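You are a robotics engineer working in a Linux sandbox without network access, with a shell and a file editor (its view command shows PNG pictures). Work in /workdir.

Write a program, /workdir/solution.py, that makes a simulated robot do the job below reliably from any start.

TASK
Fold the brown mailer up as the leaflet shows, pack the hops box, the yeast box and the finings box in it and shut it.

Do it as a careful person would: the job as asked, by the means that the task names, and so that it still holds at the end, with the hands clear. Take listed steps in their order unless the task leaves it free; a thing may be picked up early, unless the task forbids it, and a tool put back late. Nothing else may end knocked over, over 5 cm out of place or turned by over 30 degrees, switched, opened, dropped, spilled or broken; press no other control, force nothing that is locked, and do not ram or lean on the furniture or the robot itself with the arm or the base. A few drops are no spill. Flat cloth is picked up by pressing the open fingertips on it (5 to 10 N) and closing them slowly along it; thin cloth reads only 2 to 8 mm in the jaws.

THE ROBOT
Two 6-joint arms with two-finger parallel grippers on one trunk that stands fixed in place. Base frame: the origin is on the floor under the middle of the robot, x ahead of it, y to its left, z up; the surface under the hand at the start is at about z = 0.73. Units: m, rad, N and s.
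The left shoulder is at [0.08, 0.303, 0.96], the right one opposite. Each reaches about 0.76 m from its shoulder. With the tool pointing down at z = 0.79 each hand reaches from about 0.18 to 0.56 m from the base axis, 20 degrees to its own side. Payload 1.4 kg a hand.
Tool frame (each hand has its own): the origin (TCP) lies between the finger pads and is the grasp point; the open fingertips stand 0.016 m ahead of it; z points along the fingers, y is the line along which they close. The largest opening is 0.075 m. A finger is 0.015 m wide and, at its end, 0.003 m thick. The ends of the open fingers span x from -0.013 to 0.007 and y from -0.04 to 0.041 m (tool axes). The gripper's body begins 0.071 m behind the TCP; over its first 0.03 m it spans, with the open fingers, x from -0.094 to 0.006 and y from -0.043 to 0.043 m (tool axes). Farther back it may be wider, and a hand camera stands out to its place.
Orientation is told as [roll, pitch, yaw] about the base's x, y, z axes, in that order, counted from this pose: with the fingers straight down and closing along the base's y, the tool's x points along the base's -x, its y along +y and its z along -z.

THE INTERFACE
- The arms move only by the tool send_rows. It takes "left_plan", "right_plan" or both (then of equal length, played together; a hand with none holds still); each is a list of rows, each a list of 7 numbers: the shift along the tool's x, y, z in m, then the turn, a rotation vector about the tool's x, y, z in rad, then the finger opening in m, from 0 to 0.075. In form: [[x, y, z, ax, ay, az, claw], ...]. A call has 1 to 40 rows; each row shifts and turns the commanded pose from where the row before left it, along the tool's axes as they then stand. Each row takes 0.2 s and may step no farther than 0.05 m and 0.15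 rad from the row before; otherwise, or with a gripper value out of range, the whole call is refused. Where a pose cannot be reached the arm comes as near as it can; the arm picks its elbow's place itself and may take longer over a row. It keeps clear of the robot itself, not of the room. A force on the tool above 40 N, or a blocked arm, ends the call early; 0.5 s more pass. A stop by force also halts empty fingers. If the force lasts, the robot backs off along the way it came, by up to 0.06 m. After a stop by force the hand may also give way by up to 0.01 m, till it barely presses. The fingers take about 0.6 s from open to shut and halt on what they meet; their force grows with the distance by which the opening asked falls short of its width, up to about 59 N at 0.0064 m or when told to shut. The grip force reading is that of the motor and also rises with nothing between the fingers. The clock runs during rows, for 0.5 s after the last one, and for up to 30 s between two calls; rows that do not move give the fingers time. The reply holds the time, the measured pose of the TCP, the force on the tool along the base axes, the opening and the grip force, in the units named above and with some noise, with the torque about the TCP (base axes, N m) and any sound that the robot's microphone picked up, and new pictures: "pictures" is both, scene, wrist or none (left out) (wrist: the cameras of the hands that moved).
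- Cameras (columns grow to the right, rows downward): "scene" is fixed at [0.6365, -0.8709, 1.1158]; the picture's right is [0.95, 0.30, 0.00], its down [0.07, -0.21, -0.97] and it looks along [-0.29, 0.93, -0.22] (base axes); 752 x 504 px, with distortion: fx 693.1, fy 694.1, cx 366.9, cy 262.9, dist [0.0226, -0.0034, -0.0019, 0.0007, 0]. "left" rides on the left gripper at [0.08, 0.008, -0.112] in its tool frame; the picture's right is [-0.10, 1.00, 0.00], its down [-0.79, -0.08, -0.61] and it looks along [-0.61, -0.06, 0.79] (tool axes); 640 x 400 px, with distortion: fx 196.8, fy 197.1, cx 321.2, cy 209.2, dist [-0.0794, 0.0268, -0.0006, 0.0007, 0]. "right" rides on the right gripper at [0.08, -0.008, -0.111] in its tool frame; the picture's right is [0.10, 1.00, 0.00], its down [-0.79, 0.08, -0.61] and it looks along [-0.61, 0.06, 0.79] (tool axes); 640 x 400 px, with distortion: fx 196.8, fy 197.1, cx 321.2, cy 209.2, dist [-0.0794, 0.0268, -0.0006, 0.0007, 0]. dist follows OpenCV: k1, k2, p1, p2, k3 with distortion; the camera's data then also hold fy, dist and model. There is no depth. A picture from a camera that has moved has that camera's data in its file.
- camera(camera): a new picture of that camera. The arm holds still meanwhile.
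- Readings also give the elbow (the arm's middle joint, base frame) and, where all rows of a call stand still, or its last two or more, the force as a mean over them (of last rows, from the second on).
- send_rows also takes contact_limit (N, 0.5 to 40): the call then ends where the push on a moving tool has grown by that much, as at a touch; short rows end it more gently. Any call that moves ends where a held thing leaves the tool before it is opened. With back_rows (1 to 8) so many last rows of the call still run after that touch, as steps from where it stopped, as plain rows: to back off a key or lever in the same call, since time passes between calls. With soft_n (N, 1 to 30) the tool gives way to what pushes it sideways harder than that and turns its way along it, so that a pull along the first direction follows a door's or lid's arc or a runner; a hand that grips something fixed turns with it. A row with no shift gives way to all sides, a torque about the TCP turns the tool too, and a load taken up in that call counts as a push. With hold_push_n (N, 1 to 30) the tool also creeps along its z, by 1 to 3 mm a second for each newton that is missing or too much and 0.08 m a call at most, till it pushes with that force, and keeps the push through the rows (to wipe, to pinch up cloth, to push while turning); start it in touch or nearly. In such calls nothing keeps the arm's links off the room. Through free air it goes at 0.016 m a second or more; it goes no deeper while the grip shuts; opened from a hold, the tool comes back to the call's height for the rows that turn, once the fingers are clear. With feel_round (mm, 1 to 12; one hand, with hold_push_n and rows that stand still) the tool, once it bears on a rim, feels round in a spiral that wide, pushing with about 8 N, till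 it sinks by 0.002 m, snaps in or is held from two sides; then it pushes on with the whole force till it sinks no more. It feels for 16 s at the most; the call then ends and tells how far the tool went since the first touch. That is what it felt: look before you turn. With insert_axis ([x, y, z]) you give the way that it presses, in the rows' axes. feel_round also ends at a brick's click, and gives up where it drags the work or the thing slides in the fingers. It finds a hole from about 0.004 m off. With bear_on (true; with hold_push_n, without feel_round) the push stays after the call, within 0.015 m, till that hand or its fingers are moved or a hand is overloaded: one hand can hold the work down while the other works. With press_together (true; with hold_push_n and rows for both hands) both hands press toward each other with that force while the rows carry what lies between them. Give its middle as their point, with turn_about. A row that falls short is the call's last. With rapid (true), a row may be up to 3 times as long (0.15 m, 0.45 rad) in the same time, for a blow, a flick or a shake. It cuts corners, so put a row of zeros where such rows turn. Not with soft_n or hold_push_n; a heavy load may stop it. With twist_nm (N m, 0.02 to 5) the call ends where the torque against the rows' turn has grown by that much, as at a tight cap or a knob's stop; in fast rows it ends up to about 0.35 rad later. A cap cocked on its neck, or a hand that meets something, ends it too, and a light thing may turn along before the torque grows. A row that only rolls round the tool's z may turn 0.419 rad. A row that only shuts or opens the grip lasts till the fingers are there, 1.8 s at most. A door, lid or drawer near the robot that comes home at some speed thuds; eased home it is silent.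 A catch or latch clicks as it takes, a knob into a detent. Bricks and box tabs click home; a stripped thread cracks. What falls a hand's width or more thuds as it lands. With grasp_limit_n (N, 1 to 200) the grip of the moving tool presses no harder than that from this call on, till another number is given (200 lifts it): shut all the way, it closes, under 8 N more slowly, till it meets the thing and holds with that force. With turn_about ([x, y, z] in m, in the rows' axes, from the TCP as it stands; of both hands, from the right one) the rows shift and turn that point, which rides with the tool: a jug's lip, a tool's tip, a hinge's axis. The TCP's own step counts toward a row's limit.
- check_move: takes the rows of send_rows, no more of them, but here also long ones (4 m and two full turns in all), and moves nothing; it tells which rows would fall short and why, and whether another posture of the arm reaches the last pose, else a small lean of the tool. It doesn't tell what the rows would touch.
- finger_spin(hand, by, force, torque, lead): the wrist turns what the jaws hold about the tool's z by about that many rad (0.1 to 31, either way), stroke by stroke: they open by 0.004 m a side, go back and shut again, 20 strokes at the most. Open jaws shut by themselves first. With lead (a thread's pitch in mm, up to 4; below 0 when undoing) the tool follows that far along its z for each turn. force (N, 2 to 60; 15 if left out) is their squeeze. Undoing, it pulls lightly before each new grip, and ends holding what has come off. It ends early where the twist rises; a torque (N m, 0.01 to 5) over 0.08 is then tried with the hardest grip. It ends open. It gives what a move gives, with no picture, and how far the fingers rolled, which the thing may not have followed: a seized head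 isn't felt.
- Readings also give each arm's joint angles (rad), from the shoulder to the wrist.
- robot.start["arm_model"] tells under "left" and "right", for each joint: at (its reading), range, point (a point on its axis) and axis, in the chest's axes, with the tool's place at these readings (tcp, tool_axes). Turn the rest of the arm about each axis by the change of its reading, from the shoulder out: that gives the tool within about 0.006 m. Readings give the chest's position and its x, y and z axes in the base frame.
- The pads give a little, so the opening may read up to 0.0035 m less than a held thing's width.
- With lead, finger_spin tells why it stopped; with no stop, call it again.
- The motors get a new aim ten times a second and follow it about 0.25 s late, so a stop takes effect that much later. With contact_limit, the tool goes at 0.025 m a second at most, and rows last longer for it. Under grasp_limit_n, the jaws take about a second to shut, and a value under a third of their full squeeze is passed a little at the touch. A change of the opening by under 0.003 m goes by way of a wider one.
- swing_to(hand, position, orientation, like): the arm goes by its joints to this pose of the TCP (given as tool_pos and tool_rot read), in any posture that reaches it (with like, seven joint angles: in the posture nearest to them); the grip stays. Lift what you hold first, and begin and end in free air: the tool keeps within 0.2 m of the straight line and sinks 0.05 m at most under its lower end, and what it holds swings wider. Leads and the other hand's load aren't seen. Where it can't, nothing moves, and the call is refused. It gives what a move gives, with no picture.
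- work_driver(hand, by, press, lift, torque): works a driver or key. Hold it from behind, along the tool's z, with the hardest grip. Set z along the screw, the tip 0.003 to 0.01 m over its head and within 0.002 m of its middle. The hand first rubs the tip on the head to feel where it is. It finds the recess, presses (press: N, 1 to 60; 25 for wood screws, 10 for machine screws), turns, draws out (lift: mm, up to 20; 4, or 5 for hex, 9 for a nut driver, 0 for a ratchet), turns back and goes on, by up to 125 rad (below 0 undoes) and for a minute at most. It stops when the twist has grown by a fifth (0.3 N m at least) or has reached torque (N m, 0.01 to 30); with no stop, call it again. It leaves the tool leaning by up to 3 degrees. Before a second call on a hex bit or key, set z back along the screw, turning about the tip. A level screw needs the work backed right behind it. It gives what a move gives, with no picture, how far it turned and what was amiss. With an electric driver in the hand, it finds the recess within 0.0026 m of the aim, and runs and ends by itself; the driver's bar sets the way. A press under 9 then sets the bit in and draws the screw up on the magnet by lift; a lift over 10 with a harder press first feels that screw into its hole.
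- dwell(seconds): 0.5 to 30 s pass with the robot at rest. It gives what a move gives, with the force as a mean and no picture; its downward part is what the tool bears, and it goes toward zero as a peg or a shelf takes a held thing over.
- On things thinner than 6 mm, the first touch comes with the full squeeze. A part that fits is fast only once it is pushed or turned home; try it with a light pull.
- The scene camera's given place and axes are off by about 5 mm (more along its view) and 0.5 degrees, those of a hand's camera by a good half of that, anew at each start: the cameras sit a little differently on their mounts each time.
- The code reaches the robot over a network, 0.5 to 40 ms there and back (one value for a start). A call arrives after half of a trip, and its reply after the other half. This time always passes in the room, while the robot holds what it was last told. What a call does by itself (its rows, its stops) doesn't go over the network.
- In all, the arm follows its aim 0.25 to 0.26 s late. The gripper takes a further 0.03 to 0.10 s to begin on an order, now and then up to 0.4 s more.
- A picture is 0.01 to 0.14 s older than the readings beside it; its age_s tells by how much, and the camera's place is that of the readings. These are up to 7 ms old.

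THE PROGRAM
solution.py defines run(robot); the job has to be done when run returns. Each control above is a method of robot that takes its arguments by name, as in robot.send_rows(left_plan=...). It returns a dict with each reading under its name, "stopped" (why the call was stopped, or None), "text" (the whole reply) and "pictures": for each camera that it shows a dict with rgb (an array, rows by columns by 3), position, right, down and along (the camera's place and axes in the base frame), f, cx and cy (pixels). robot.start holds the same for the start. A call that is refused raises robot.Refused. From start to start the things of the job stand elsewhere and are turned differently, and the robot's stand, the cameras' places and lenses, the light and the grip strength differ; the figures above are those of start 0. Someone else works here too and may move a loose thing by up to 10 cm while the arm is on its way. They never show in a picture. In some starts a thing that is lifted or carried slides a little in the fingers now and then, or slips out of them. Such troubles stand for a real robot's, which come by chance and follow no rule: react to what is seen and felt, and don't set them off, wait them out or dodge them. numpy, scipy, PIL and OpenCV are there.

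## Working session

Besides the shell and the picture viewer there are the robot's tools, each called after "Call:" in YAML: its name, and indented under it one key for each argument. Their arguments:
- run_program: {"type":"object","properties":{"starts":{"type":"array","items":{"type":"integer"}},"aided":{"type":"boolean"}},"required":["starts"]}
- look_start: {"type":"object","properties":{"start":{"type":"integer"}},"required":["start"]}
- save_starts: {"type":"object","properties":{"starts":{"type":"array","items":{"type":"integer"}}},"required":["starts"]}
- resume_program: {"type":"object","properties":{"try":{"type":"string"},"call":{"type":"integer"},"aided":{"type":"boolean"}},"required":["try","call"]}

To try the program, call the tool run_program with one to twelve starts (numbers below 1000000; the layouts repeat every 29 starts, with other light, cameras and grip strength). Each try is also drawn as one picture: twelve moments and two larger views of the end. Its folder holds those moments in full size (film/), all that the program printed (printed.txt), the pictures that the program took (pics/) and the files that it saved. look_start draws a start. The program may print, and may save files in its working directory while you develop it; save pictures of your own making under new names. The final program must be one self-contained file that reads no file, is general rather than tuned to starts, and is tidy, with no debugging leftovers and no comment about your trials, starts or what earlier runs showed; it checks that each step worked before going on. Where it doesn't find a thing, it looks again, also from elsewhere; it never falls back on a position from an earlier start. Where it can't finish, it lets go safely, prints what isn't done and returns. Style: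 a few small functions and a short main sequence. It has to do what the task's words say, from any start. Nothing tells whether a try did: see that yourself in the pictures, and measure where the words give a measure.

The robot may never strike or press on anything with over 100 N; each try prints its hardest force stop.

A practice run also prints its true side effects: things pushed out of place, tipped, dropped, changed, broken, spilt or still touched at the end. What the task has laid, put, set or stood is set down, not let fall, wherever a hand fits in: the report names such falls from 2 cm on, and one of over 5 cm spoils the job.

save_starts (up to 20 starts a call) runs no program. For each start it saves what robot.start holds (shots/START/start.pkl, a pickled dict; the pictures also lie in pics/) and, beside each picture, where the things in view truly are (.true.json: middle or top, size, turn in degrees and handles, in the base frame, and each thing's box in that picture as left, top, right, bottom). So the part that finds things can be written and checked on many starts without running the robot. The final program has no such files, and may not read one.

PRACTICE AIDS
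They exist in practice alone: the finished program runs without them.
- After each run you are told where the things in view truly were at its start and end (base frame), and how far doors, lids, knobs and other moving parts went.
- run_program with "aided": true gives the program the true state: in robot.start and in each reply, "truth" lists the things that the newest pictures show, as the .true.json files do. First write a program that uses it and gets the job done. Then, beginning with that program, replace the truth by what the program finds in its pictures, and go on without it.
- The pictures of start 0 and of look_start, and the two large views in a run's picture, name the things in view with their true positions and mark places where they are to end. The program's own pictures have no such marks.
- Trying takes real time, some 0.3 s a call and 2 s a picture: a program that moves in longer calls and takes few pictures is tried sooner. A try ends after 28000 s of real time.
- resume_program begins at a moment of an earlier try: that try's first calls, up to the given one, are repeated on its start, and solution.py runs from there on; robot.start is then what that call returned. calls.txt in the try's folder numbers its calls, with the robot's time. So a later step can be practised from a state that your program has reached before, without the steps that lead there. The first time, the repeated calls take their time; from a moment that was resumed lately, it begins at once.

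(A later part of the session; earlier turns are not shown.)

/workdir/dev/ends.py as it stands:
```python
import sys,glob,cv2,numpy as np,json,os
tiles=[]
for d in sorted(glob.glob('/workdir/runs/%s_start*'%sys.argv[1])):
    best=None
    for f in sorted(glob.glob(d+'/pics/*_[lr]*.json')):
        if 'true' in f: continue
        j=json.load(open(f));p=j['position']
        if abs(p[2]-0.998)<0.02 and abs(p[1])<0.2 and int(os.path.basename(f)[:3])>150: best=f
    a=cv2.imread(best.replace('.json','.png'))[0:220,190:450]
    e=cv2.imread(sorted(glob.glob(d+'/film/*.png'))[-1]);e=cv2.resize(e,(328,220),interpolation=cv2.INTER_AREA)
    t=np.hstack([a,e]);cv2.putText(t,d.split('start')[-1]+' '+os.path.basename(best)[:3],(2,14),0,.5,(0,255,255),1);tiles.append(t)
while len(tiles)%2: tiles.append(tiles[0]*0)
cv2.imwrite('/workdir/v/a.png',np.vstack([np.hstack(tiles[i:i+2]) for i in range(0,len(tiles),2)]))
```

Call:
run_program:
  starts: [319,325,328,329,332,341]

```text
start 319: the program ran to its end; ended at 895 s after 279 calls; force stops 0; side effects: none; picture: runs/103_start319/film.png
truly, at the start (base frame, m): brown mailer middle [0.25, 0.151, 0.731], turned -47.0 degrees; hops box middle [0.127, 0.484, 0.738], turned -101.0 degrees; brown mailer inside top [0.253, 0.154, 0.733], turned -47.0 degrees; yeast box middle [0.581, 0.18, 0.738], turned -151.0 degrees; finings box middle [0.608, 0.26, 0.738], turned 143.0 degrees; brown mailer left back ear middle [0.235, 0.305, 0.731], turned to 0.0 degrees (shut 90.0, open 0.0); brown mailer left lid wing middle [0.312, 0.364, 0.731], turned to 0.0 degrees (shut 90.0, open 0.0); brown mailer right front ear middle [0.265, -0.003, 0.731], turned to -0.0 degrees (shut 90.0, open 0.0); brown mailer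 right outer wall middle [0.341, 0.054, 0.731], turned to 0.0 degrees (shut 90.0, open 0.0); brown mailer left outer wall middle [0.159, 0.248, 0.731], turned to 0.0 degrees (shut 90.0, open 0.0); brown mailer left wall top middle [0.133, 0.276, 0.731], turned to 0.0 degrees (shut 90.0, open 0.0); brown mailer back wall middle [0.32, 0.217, 0.731], turned to -0.0 degrees (shut 90.0, open 0.0); brown mailer lid middle [0.389, 0.281, 0.731], turned to -0.0 degrees (shut 90.0, open 0.0); brown mailer right wall top middle [0.367, 0.027, 0.731], turned to 0.0 degrees (shut 90.0, open 0.0); brown mailer front wall middle [0.181, 0.085, 0.731], turned to 0.0 degrees (shut 90.0, open 0.0); brown mailer left inner wall middle [0.108, 0.303, 0.731], turned to 0.0 degrees (shut 90.0, open 0.0)
truly, at the end (base frame, m): brown mailer middle [0.394, 0.023, 0.731], turned -88.0 degrees; brown mailer left wall top middle [0.39, 0.118, 0.801], turned to 80.0 degrees (shut 90.0, open 0.0); brown mailer right wall top middle [0.398, -0.072, 0.801], turned to 79.9 degrees (shut 90.0, open 0.0); brown mailer left outer wall middle [0.39, 0.121, 0.766], turned to 89.7 degrees (shut 90.0, open 0.0); brown mailer left inner wall middle [0.39, 0.114, 0.768], turned to 99.3 degrees (shut 90.0, open 0.0); brown mailer right lid wing middle [0.398, -0.065, 0.774], turned to 89.1 degrees (shut 90.0, open 0.0); brown mailer right outer wall middle [0.399, -0.076, 0.766], turned to 89.7 degrees (shut 90.0, open 0.0); brown mailer right inner wall middle [0.398, -0.069, 0.768], turned to 99.4 degrees (shut 90.0, open 0.0); brown mailer lid middle [0.395, 0.023, 0.799], turned to 89.8 degrees (shut 90.0, open 0.0); brown mailer tuck flap middle [0.335, 0.02, 0.767], turned to 89.8 degrees (shut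 90.0, open 0.0); brown mailer front wall middle [0.332, 0.02, 0.766], turned to 89.2 degrees (shut 90.0, open 0.0); brown mailer back wall middle [0.455, 0.025, 0.766], turned to 91.1 degrees (shut 90.0, open 0.0); leaflet middle [0.551, 0.532, 0.863], turned -47.0 degrees; folded green t-shirt middle [0.692, -0.088, 0.759], turned -50.0 degrees; folded green t-shirt middle [0.686, -0.09, 0.739], turned -53.0 degrees
truly, parts that move: brown mailer left back ear turns from 90 (shut) to 0 (open) degrees: 0 at the start, -5 to 158 on the way, 89.6 at the end; brown mailer left lid wing turns from 90 (shut) to 0 (open) degrees: 0 at the start, -16.3 to 94.5 on the way, 89.1 at the end; brown mailer right front ear turns from 90 (shut) to 0 (open) degrees: -0 at the start, -44.2 to 159.8 on the way, 89.6 at the end; brown mailer right outer wall turns from 90 (shut) to 0 (open) degrees: 0 at the start, -0.2 to 90.4 on the way, 89.7 at the end; brown mailer left outer wall turns from 90 (shut) to 0 (open) degrees: 0 at the start, -0.6 to 90.4 on the way, 89.7 at the end; brown mailer left wall top turns from 90 (shut) to 0 (open) degrees: 0 at the start, 0 to 99 on the way, 80 at the end; brown mailer back wall turns from 90 (shut) to 0 (open) degrees: -0 at the start, -0.1 to 103.1 on the way, 91.1 at the end; brown mailer lid turns from 90 (shut) to 0 (open) degrees: -0 at the start, -32.5 to 89.8 on the way, 89.8 at the end
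The mailer is folded, packed and shut.

start 325: the program ran to its end; ended at 692 s after 214 calls; force stops 0; side effects: none; picture: runs/103_start325/film.png
truly, at the start (base frame, m): brown mailer middle [0.391, -0.047, 0.731], turned -92.0 degrees; hops box middle [0.602, 0.195, 0.738], turned -26.0 degrees; brown mailer inside top [0.395, -0.047, 0.733], turned -92.0 degrees; yeast box middle [0.543, -0.317, 0.738], turned -75.0 degrees; finings box middle [0.689, -0.358, 0.738], turned -34.0 degrees; brown mailer left front ear middle [0.301, 0.079, 0.731], turned to -0.0 degrees (shut 90.0, open 0.0); brown mailer left outer wall middle [0.396, 0.086, 0.731], turned to 0.0 degrees (shut 90.0, open 0.0); brown mailer left wall top middle [0.398, 0.124, 0.731], turned to 0.0 degrees (shut 90.0, open 0.0); brown mailer left inner wall middle [0.399, 0.161, 0.731], turned to 0.0 degrees (shut 90.0, open 0.0); folded green t-shirt middle [0.457, -0.595, 0.759], turned -89.0 degrees; brown mailer front wall middle [0.295, -0.043, 0.731], turned to 0.0 degrees (shut 90.0, open 0.0); folded green t-shirt middle [0.453, -0.593, 0.739], turned -91.0 degrees; brown mailer left back ear middle [0.49, 0.072, 0.731], turned to 0.0 degrees (shut 90.0, open 0.0); brown mailer back wall middle [0.487, -0.051, 0.731], turned to -0.0 degrees (shut 90.0, open 0.0); brown mailer right front ear middle [0.292, -0.166, 0.731], turned to -0.0 degrees (shut 90.0, open 0.0); brown mailer left lid wing middle [0.586, 0.058, 0.731], turned to 0.0 degrees (shut 90.0, open 0.0)
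truly, at the end (base frame, m): brown mailer left wall top middle [0.386, 0.096, 0.801], turned to 79.9 degrees (shut 90.0, open 0.0); brown mailer right wall top middle [0.407, -0.093, 0.801], turned to 80.0 degrees (shut 90.0, open 0.0); brown mailer left outer wall middle [0.385, 0.099, 0.766], turned to 89.7 degrees (shut 90.0, open 0.0); brown mailer left inner wall middle [0.386, 0.092, 0.768], turned to 99.4 degrees (shut 90.0, open 0.0); brown mailer right outer wall middle [0.407, -0.096, 0.766], turned to 89.7 degrees (shut 90.0, open 0.0); brown mailer right inner wall middle [0.406, -0.089, 0.768], turned to 99.4 degrees (shut 90.0, open 0.0); brown mailer lid middle [0.396, 0.001, 0.798], turned to 91.1 degrees (shut 90.0, open 0.0); brown mailer front wall middle [0.334, -0.005, 0.766], turned to 88.9 degrees (shut 90.0, open 0.0); brown mailer tuck flap middle [0.338, -0.005, 0.765], turned to 88.6 degrees (shut 90.0, open 0.0); brown mailer back wall middle [0.457, 0.008, 0.766], turned to 91.1 degrees (shut 90.0, open 0.0); folded green t-shirt middle [0.457, -0.595, 0.759], turned -89.0 degrees; folded green t-shirt middle [0.453, -0.593, 0.739], turned -91.0 degrees
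truly, parts that move: brown mailer left front ear turns from 90 (shut) to 0 (open) degrees: -0 at the start, -34.2 to 157.2 on the way, 89.6 at the end; brown mailer left outer wall turns from 90 (shut) to 0 (open) degrees: 0 at the start, 0 to 90.4 on the way, 89.7 at the end; brown mailer left wall top turns from 90 (shut) to 0 (open) degrees: 0 at the start, 0 to 99.2 on the way, 79.9 at the end; brown mailer left inner wall turns from 90 (shut) to 0 (open) degrees: 0 at the start, -0.1 to 112 on the way, 99.4 at the end; brown mailer front wall turns from 90 (shut) to 0 (open) degrees: 0 at the start, 0 to 149.9 on the way, 88.9 at the end; brown mailer left back ear turns from 90 (shut) to 0 (open) degrees: 0 at the start, -0.7 to 156.9 on the way, 89.6 at the end; brown mailer back wall turns from 90 (shut) to 0 (open) degrees: -0 at the start, -0 to 91.1 on the way, 91.1 at the end; brown mailer right front ear turns from 90 (shut) to 0 (open) degrees: -0 at the start, -34.2 to 157.6 on the way, 89.6 at the end
The mailer is folded, packed and shut.

start 328: the program ran to its end; ended at 678 s after 208 calls; force stops 0; side effects: none; picture: runs/103_start328/film.png
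truly, at the start (base frame, m): brown mailer middle [0.363, -0.063, 0.731], turned -69.0 degrees; hops box middle [0.462, 0.183, 0.738], turned 34.0 degrees; brown mailer inside top [0.367, -0.061, 0.733], turned -69.0 degrees; yeast box middle [0.58, -0.319, 0.738], turned 45.0 degrees; finings box middle [0.652, -0.216, 0.738], turned -134.0 degrees; folded green t-shirt middle [0.457, -0.545, 0.759], turned -89.0 degrees; folded green t-shirt middle [0.453, -0.543, 0.739], turned -91.0 degrees; brown mailer left wall top middle [0.302, 0.097, 0.731], turned to 0.0 degrees (shut 90.0, open 0.0); brown mailer left outer wall middle [0.315, 0.061, 0.731], turned to 0.0 degrees (shut 90.0, open 0.0); brown mailer left front ear middle [0.231, 0.018, 0.731], turned to -0.0 degrees (shut 90.0, open 0.0); brown mailer left inner wall middle [0.288, 0.131, 0.731], turned to 0.0 degrees (shut 90.0, open 0.0); brown mailer left back ear middle [0.407, 0.086, 0.731], turned to 0.0 degrees (shut 90.0, open 0.0); brown mailer front wall middle [0.274, -0.097, 0.731], turned to 0.0 degrees (shut 90.0, open 0.0); brown mailer back wall middle [0.453, -0.028, 0.731], turned to -0.0 degrees (shut 90.0, open 0.0); brown mailer left lid wing middle [0.501, 0.111, 0.731], turned to 0.0 degrees (shut 90.0, open 0.0); brown mailer lid middle [0.541, 0.006, 0.731], turned to -0.0 degrees (shut 90.0, open 0.0)
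truly, at the end (base frame, m): brown mailer left wall top middle [0.383, 0.091, 0.801], turned to 80.4 degrees (shut 90.0, open 0.0); brown mailer right wall top middle [0.402, -0.099, 0.801], turned to 80.6 degrees (shut 90.0, open 0.0); brown mailer left outer wall middle [0.382, 0.094, 0.766], turned to 89.7 degrees (shut 90.0, open 0.0); brown mailer left lid wing middle [0.384, 0.083, 0.773], turned to 89.1 degrees (shut 90.0, open 0.0); brown mailer right outer wall middle [0.403, -0.102, 0.766], turned to 89.7 degrees (shut 90.0, open 0.0); brown mailer left inner wall middle [0.383, 0.087, 0.768], turned to 99.0 degrees (shut 90.0, open 0.0); brown mailer right inner wall middle [0.402, -0.095, 0.768], turned to 98.7 degrees (shut 90.0, open 0.0); brown mailer lid middle [0.393, -0.004, 0.799], turned to 90.8 degrees (shut 90.0, open 0.0); brown mailer front wall middle [0.33, -0.01, 0.766], turned to 88.2 degrees (shut 90.0, open 0.0); brown mailer back wall middle [0.453, 0.002, 0.766], turned to 91.1 degrees (shut 90.0, open 0.0); folded green t-shirt middle [0.457, -0.545, 0.759], turned -89.0 degrees; folded green t-shirt middle [0.453, -0.543, 0.739], turned -91.0 degrees
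truly, parts that move: brown mailer left wall top turns from 90 (shut) to 0 (open) degrees: 0 at the start, 0 to 98.9 on the way, 80.4 at the end; brown mailer left outer wall turns from 90 (shut) to 0 (open) degrees: 0 at the start, 0 to 90.4 on the way, 89.7 at the end; brown mailer left front ear turns from 90 (shut) to 0 (open) degrees: -0 at the start, -32.4 to 159.1 on the way, 89.5 at the end; brown mailer left inner wall turns from 90 (shut) to 0 (open) degrees: 0 at the start, 0 to 110.5 on the way, 99 at the end; brown mailer left back ear turns from 90 (shut) to 0 (open) degrees: 0 at the start, -5.8 to 154.1 on the way, 89.6 at the end; brown mailer front wall turns from 90 (shut) to 0 (open) degrees: 0 at the start, 0 to 149.5 on the way, 88.2 at the end; brown mailer back wall turns from 90 (shut) to 0 (open) degrees: -0 at the start, -0 to 97.9 on the way, 91.1 at the end; brown mailer left lid wing turns from 90 (shut) to 0 (open) degrees: 0 at the start, -14.3 to 93.2 on the way, 89.1 at the end
The mailer is folded, packed and shut.

start 329: the program ran to its end; ended at 714 s after 223 calls; force stops 0; side effects: none; picture: runs/103_start329/film.png
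truly, at the start (base frame, m): brown mailer middle [0.286, -0.019, 0.731], turned -84.0 degrees; hops box middle [0.386, 0.268, 0.738], turned -63.0 degrees; brown mailer inside top [0.29, -0.019, 0.733], turned -84.0 degrees; yeast box middle [0.475, -0.24, 0.738], turned -142.0 degrees; finings box middle [0.56, -0.261, 0.738], turned -74.0 degrees; brown mailer left outer wall middle [0.272, 0.113, 0.731], turned to 0.0 degrees (shut 90.0, open 0.0); brown mailer right wall top middle [0.305, -0.189, 0.731], turned to 0.0 degrees (shut 90.0, open 0.0); brown mailer left back ear middle [0.367, 0.113, 0.731], turned to 0.0 degrees (shut 90.0, open 0.0); brown mailer right inner wall middle [0.309, -0.226, 0.731], turned to 0.0 degrees (shut 90.0, open 0.0); brown mailer left wall top middle [0.267, 0.151, 0.731], turned to 0.0 degrees (shut 90.0, open 0.0); brown mailer right outer wall middle [0.301, -0.151, 0.731], turned to 0.0 degrees (shut 90.0, open 0.0); brown mailer right back ear middle [0.394, -0.13, 0.731], turned to 0.0 degrees (shut 90.0, open 0.0); brown mailer left inner wall middle [0.263, 0.188, 0.731], turned to 0.0 degrees (shut 90.0, open 0.0); brown mailer back wall middle [0.382, -0.008, 0.731], turned to -0.0 degrees (shut 90.0, open 0.0); brown mailer left front ear middle [0.179, 0.092, 0.731], turned to -0.0 degrees (shut 90.0, open 0.0); brown mailer left lid wing middle [0.463, 0.114, 0.731], turned to 0.0 degrees (shut 90.0, open 0.0)
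truly, at the end (base frame, m): brown mailer left wall top middle [0.389, 0.092, 0.801], turned to 80.2 degrees (shut 90.0, open 0.0); brown mailer right wall top middle [0.404, -0.098, 0.801], turned to 80.0 degrees (shut 90.0, open 0.0); brown mailer left front ear middle [0.353, 0.089, 0.766], turned to 89.5 degrees (shut 90.0, open 0.0); brown mailer left outer wall middle [0.389, 0.095, 0.766], turned to 89.7 degrees (shut 90.0, open 0.0); brown mailer left inner wall middle [0.389, 0.088, 0.768], turned to 99.2 degrees (shut 90.0, open 0.0); brown mailer right outer wall middle [0.405, -0.101, 0.766], turned to 89.7 degrees (shut 90.0, open 0.0); brown mailer right inner wall middle [0.404, -0.094, 0.768], turned to 99.4 degrees (shut 90.0, open 0.0); brown mailer lid middle [0.397, -0.003, 0.798], turned to 91.1 degrees (shut 90.0, open 0.0); brown mailer front wall middle [0.333, -0.008, 0.766], turned to 86.1 degrees (shut 90.0, open 0.0); brown mailer tuck flap middle [0.338, -0.008, 0.765], turned to 88.4 degrees (shut 90.0, open 0.0); folded green t-shirt middle [0.357, -0.545, 0.759], turned -89.0 degrees; folded green t-shirt middle [0.353, -0.543, 0.739], turned -91.0 degrees; leaflet middle [0.713, -0.005, 0.863], turned -90.0 degrees
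truly, parts that move: brown mailer left outer wall turns from 90 (shut) to 0 (open) degrees: 0 at the start, -0.1 to 90.4 on the way, 89.7 at the end; brown mailer right wall top turns from 90 (shut) to 0 (open) degrees: 0 at the start, -1 to 97.7 on the way, 80 at the end; brown mailer left back ear turns from 90 (shut) to 0 (open) degrees: 0 at the start, -1.5 to 157.1 on the way, 89.6 at the end; brown mailer right inner wall turns from 90 (shut) to 0 (open) degrees: 0 at the start, 0 to 111.5 on the way, 99.4 at the end; brown mailer left wall top turns from 90 (shut) to 0 (open) degrees: 0 at the start, 0 to 99.2 on the way, 80.2 at the end; brown mailer right outer wall turns from 90 (shut) to 0 (open) degrees: 0 at the start, -0.1 to 90.4 on the way, 89.7 at the end; brown mailer right back ear turns from 90 (shut) to 0 (open) degrees: 0 at the start, -1.5 to 154.9 on the way, 89.5 at the end; brown mailer left inner wall turns from 90 (shut) to 0 (open) degrees: 0 at the start, -0.1 to 112.3 on the way, 99.2 at the end
The mailer is folded, packed and shut.

start 332: the program ran to its end; ended at 769 s after 237 calls; force stops 0; side effects: none; picture: runs/103_start332/film.png
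truly, at the start (base frame, m): brown mailer middle [0.347, 0.104, 0.731], turned -77.0 degrees; hops box middle [0.53, 0.355, 0.738], turned 111.0 degrees; brown mailer inside top [0.351, 0.105, 0.733], turned -77.0 degrees; yeast box middle [0.409, -0.23, 0.738], turned 51.0 degrees; finings box middle [0.592, -0.108, 0.738], turned 67.0 degrees; brown mailer right front ear middle [0.282, -0.036, 0.731], turned to -0.0 degrees (shut 90.0, open 0.0); brown mailer right wall top middle [0.385, -0.063, 0.731], turned to 0.0 degrees (shut 90.0, open 0.0); brown mailer right outer wall middle [0.377, -0.026, 0.731], turned to 0.0 degrees (shut 90.0, open 0.0); brown mailer right inner wall middle [0.393, -0.099, 0.731], turned to 0.0 degrees (shut 90.0, open 0.0); brown mailer right back ear middle [0.467, 0.005, 0.731], turned to 0.0 degrees (shut 90.0, open 0.0); brown mailer front wall middle [0.254, 0.083, 0.731], turned to 0.0 degrees (shut 90.0, open 0.0); brown mailer left outer wall middle [0.318, 0.234, 0.731], turned to 0.0 degrees (shut 90.0, open 0.0); brown mailer left front ear middle [0.228, 0.203, 0.731], turned to -0.0 degrees (shut 90.0, open 0.0); brown mailer left wall top middle [0.31, 0.271, 0.731], turned to 0.0 degrees (shut 90.0, open 0.0); brown mailer left inner wall middle [0.302, 0.307, 0.731], turned to 0.0 degrees (shut 90.0, open 0.0); brown mailer left back ear middle [0.413, 0.244, 0.731], turned to 0.0 degrees (shut 90.0, open 0.0)
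truly, at the end (base frame, m): brown mailer left wall top middle [0.375, 0.093, 0.801], turned to 87.7 degrees (shut 90.0, open 0.0); brown mailer right wall top middle [0.401, -0.095, 0.801], turned to 79.5 degrees (shut 90.0, open 0.0); brown mailer left outer wall middle [0.374, 0.097, 0.766], turned to 89.6 degrees (shut 90.0, open 0.0); brown mailer left inner wall middle [0.375, 0.09, 0.767], turned to 91.7 degrees (shut 90.0, open 0.0); brown mailer right outer wall middle [0.402, -0.098, 0.766], turned to 89.7 degrees (shut 90.0, open 0.0); brown mailer right inner wall middle [0.401, -0.091, 0.768], turned to 99.8 degrees (shut 90.0, open 0.0); brown mailer lid middle [0.388, -0.001, 0.798], turned to 90.8 degrees (shut 90.0, open 0.0); brown mailer front wall middle [0.327, -0.01, 0.766], turned to 89.2 degrees (shut 90.0, open 0.0); brown mailer back wall middle [0.448, 0.008, 0.766], turned to 91.1 degrees (shut 90.0, open 0.0); folded green t-shirt middle [0.407, -0.495, 0.759], turned -89.0 degrees; folded green t-shirt middle [0.403, -0.493, 0.739], turned -91.0 degrees
truly, parts that move: brown mailer right front ear turns from 90 (shut) to 0 (open) degrees: -0 at the start, -51.3 to 160 on the way, 89.6 at the end; brown mailer right wall top turns from 90 (shut) to 0 (open) degrees: 0 at the start, -0.2 to 98.9 on the way, 79.5 at the end; brown mailer right outer wall turns from 90 (shut) to 0 (open) degrees: 0 at the start, -0.4 to 90.3 on the way, 89.7 at the end; brown mailer right inner wall turns from 90 (shut) to 0 (open) degrees: 0 at the start, 0 to 111.4 on the way, 99.8 at the end; brown mailer right back ear turns from 90 (shut) to 0 (open) degrees: 0 at the start, -1.5 to 150.9 on the way, 89.6 at the end; brown mailer front wall turns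 from 90 (shut) to 0 (open) degrees: 0 at the start, 0 to 154.3 on the way, 89.2 at the end; brown mailer left outer wall turns from 90 (shut) to 0 (open) degrees: 0 at the start, 0 to 90.4 on the way, 89.6 at the end; brown mailer left front ear turns from 90 (shut) to 0 (open) degrees: -0 at the start, -51.3 to 157.7 on the way, 89.6 at the end
The mailer is folded, packed and shut.

start 341: the program ran to its end; ended at 700 s after 210 calls; force stops 0; side effects: none; picture: runs/103_start341/film.png
truly, at the start (base frame, m): brown mailer middle [0.355, -0.037, 0.731], turned -65.0 degrees; hops box middle [0.389, 0.232, 0.738], turned -90.0 degrees; brown mailer inside top [0.358, -0.035, 0.733], turned -65.0 degrees; yeast box middle [0.677, -0.275, 0.738], turned 59.0 degrees; finings box middle [0.557, -0.277, 0.738], turned 79.0 degrees; brown mailer left outer wall middle [0.298, 0.084, 0.731], turned to 0.0 degrees (shut 90.0, open 0.0); brown mailer left wall top middle [0.282, 0.118, 0.731], turned to 0.0 degrees (shut 90.0, open 0.0); brown mailer left back ear middle [0.388, 0.114, 0.731], turned to 0.0 degrees (shut 90.0, open 0.0); brown mailer left inner wall middle [0.266, 0.152, 0.731], turned to 0.0 degrees (shut 90.0, open 0.0); brown mailer left front ear middle [0.217, 0.034, 0.731], turned to -0.0 degrees (shut 90.0, open 0.0); brown mailer back wall middle [0.442, 0.004, 0.731], turned to -0.0 degrees (shut 90.0, open 0.0); brown mailer front wall middle [0.268, -0.078, 0.731], turned to 0.0 degrees (shut 90.0, open 0.0); brown mailer left lid wing middle [0.479, 0.147, 0.731], turned to 0.0 degrees (shut 90.0, open 0.0); folded green t-shirt middle [0.407, -0.595, 0.759], turned -89.0 degrees; brown mailer lid middle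 [0.527, 0.044, 0.731], turned to -0.0 degrees (shut 90.0, open 0.0); folded green t-shirt middle [0.403, -0.593, 0.739], turned -91.0 degrees
truly, at the end (base frame, m): brown mailer left wall top middle [0.383, 0.1, 0.801], turned to 80.0 degrees (shut 90.0, open 0.0); brown mailer right wall top middle [0.398, -0.09, 0.801], turned to 79.7 degrees (shut 90.0, open 0.0); brown mailer left front ear middle [0.347, 0.097, 0.766], turned to 89.5 degrees (shut 90.0, open 0.0); brown mailer left outer wall middle [0.382, 0.103, 0.766], turned to 89.7 degrees (shut 90.0, open 0.0); brown mailer left inner wall middle [0.383, 0.096, 0.768], turned to 99.3 degrees (shut 90.0, open 0.0); brown mailer right outer wall middle [0.398, -0.093, 0.766], turned to 89.7 degrees (shut 90.0, open 0.0); brown mailer right inner wall middle [0.398, -0.086, 0.768], turned to 99.6 degrees (shut 90.0, open 0.0); brown mailer lid middle [0.391, 0.005, 0.798], turned to 91.1 degrees (shut 90.0, open 0.0); brown mailer front wall middle [0.327, 0.0, 0.766], turned to 86.9 degrees (shut 90.0, open 0.0); brown mailer tuck flap middle [0.332, 0.001, 0.765], turned to 88.5 degrees (shut 90.0, open 0.0); brown mailer back wall middle [0.451, 0.01, 0.766], turned to 91.1 degrees (shut 90.0, open 0.0); folded green t-shirt middle [0.407, -0.595, 0.759], turned -89.0 degrees; folded green t-shirt middle [0.403, -0.593, 0.739], turned -91.0 degrees
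truly, parts that move: brown mailer left outer wall turns from 90 (shut) to 0 (open) degrees: 0 at the start, 0 to 90.4 on the way, 89.7 at the end; brown mailer left wall top turns from 90 (shut) to 0 (open) degrees: 0 at the start, 0 to 99.3 on the way, 80 at the end; brown mailer left back ear turns from 90 (shut) to 0 (open) degrees: 0 at the start, -3.3 to 153.8 on the way, 89.6 at the end; brown mailer left inner wall turns from 90 (shut) to 0 (open) degrees: 0 at the start, 0 to 111 on the way, 99.3 at the end; brown mailer left front ear turns from 90 (shut) to 0 (open) degrees: -0 at the start, -27.8 to 158.8 on the way, 89.5 at the end; brown mailer back wall turns from 90 (shut) to 0 (open) degrees: -0 at the start, -0 to 92.1 on the way, 91.1 at the end; brown mailer front wall turns from 90 (shut) to 0 (open) degrees: 0 at the start, 0 to 147.9 on the way, 86.9 at the end; brown mailer left lid wing turns from 90 (shut) to 0 (open) degrees: 0 at the start, -15.6 to 93.3 on the way, 89.1 at the end
The mailer is folded, packed and shut.
```

```bash
cd /workdir && python dev/ends.py 103; python - <<'E'
import json,glob
for f in glob.glob('/workdir/shots/0/pics/*.true.json'):
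    j=json.load(open(f));j=j if isinstance(j,list) else j.get('things',j)
    print(f,[(t['name'],t.get('centre'),t.get('yaw')) for t in j if 'shirt' in t['name'] or 'leaf' in t['name']])
E
```

```text
/workdir/shots/0/pics/000_scene.true.json []
/workdir/shots/0/pics/000_right.true.json []
/workdir/shots/0/pics/000_left.true.json []
```

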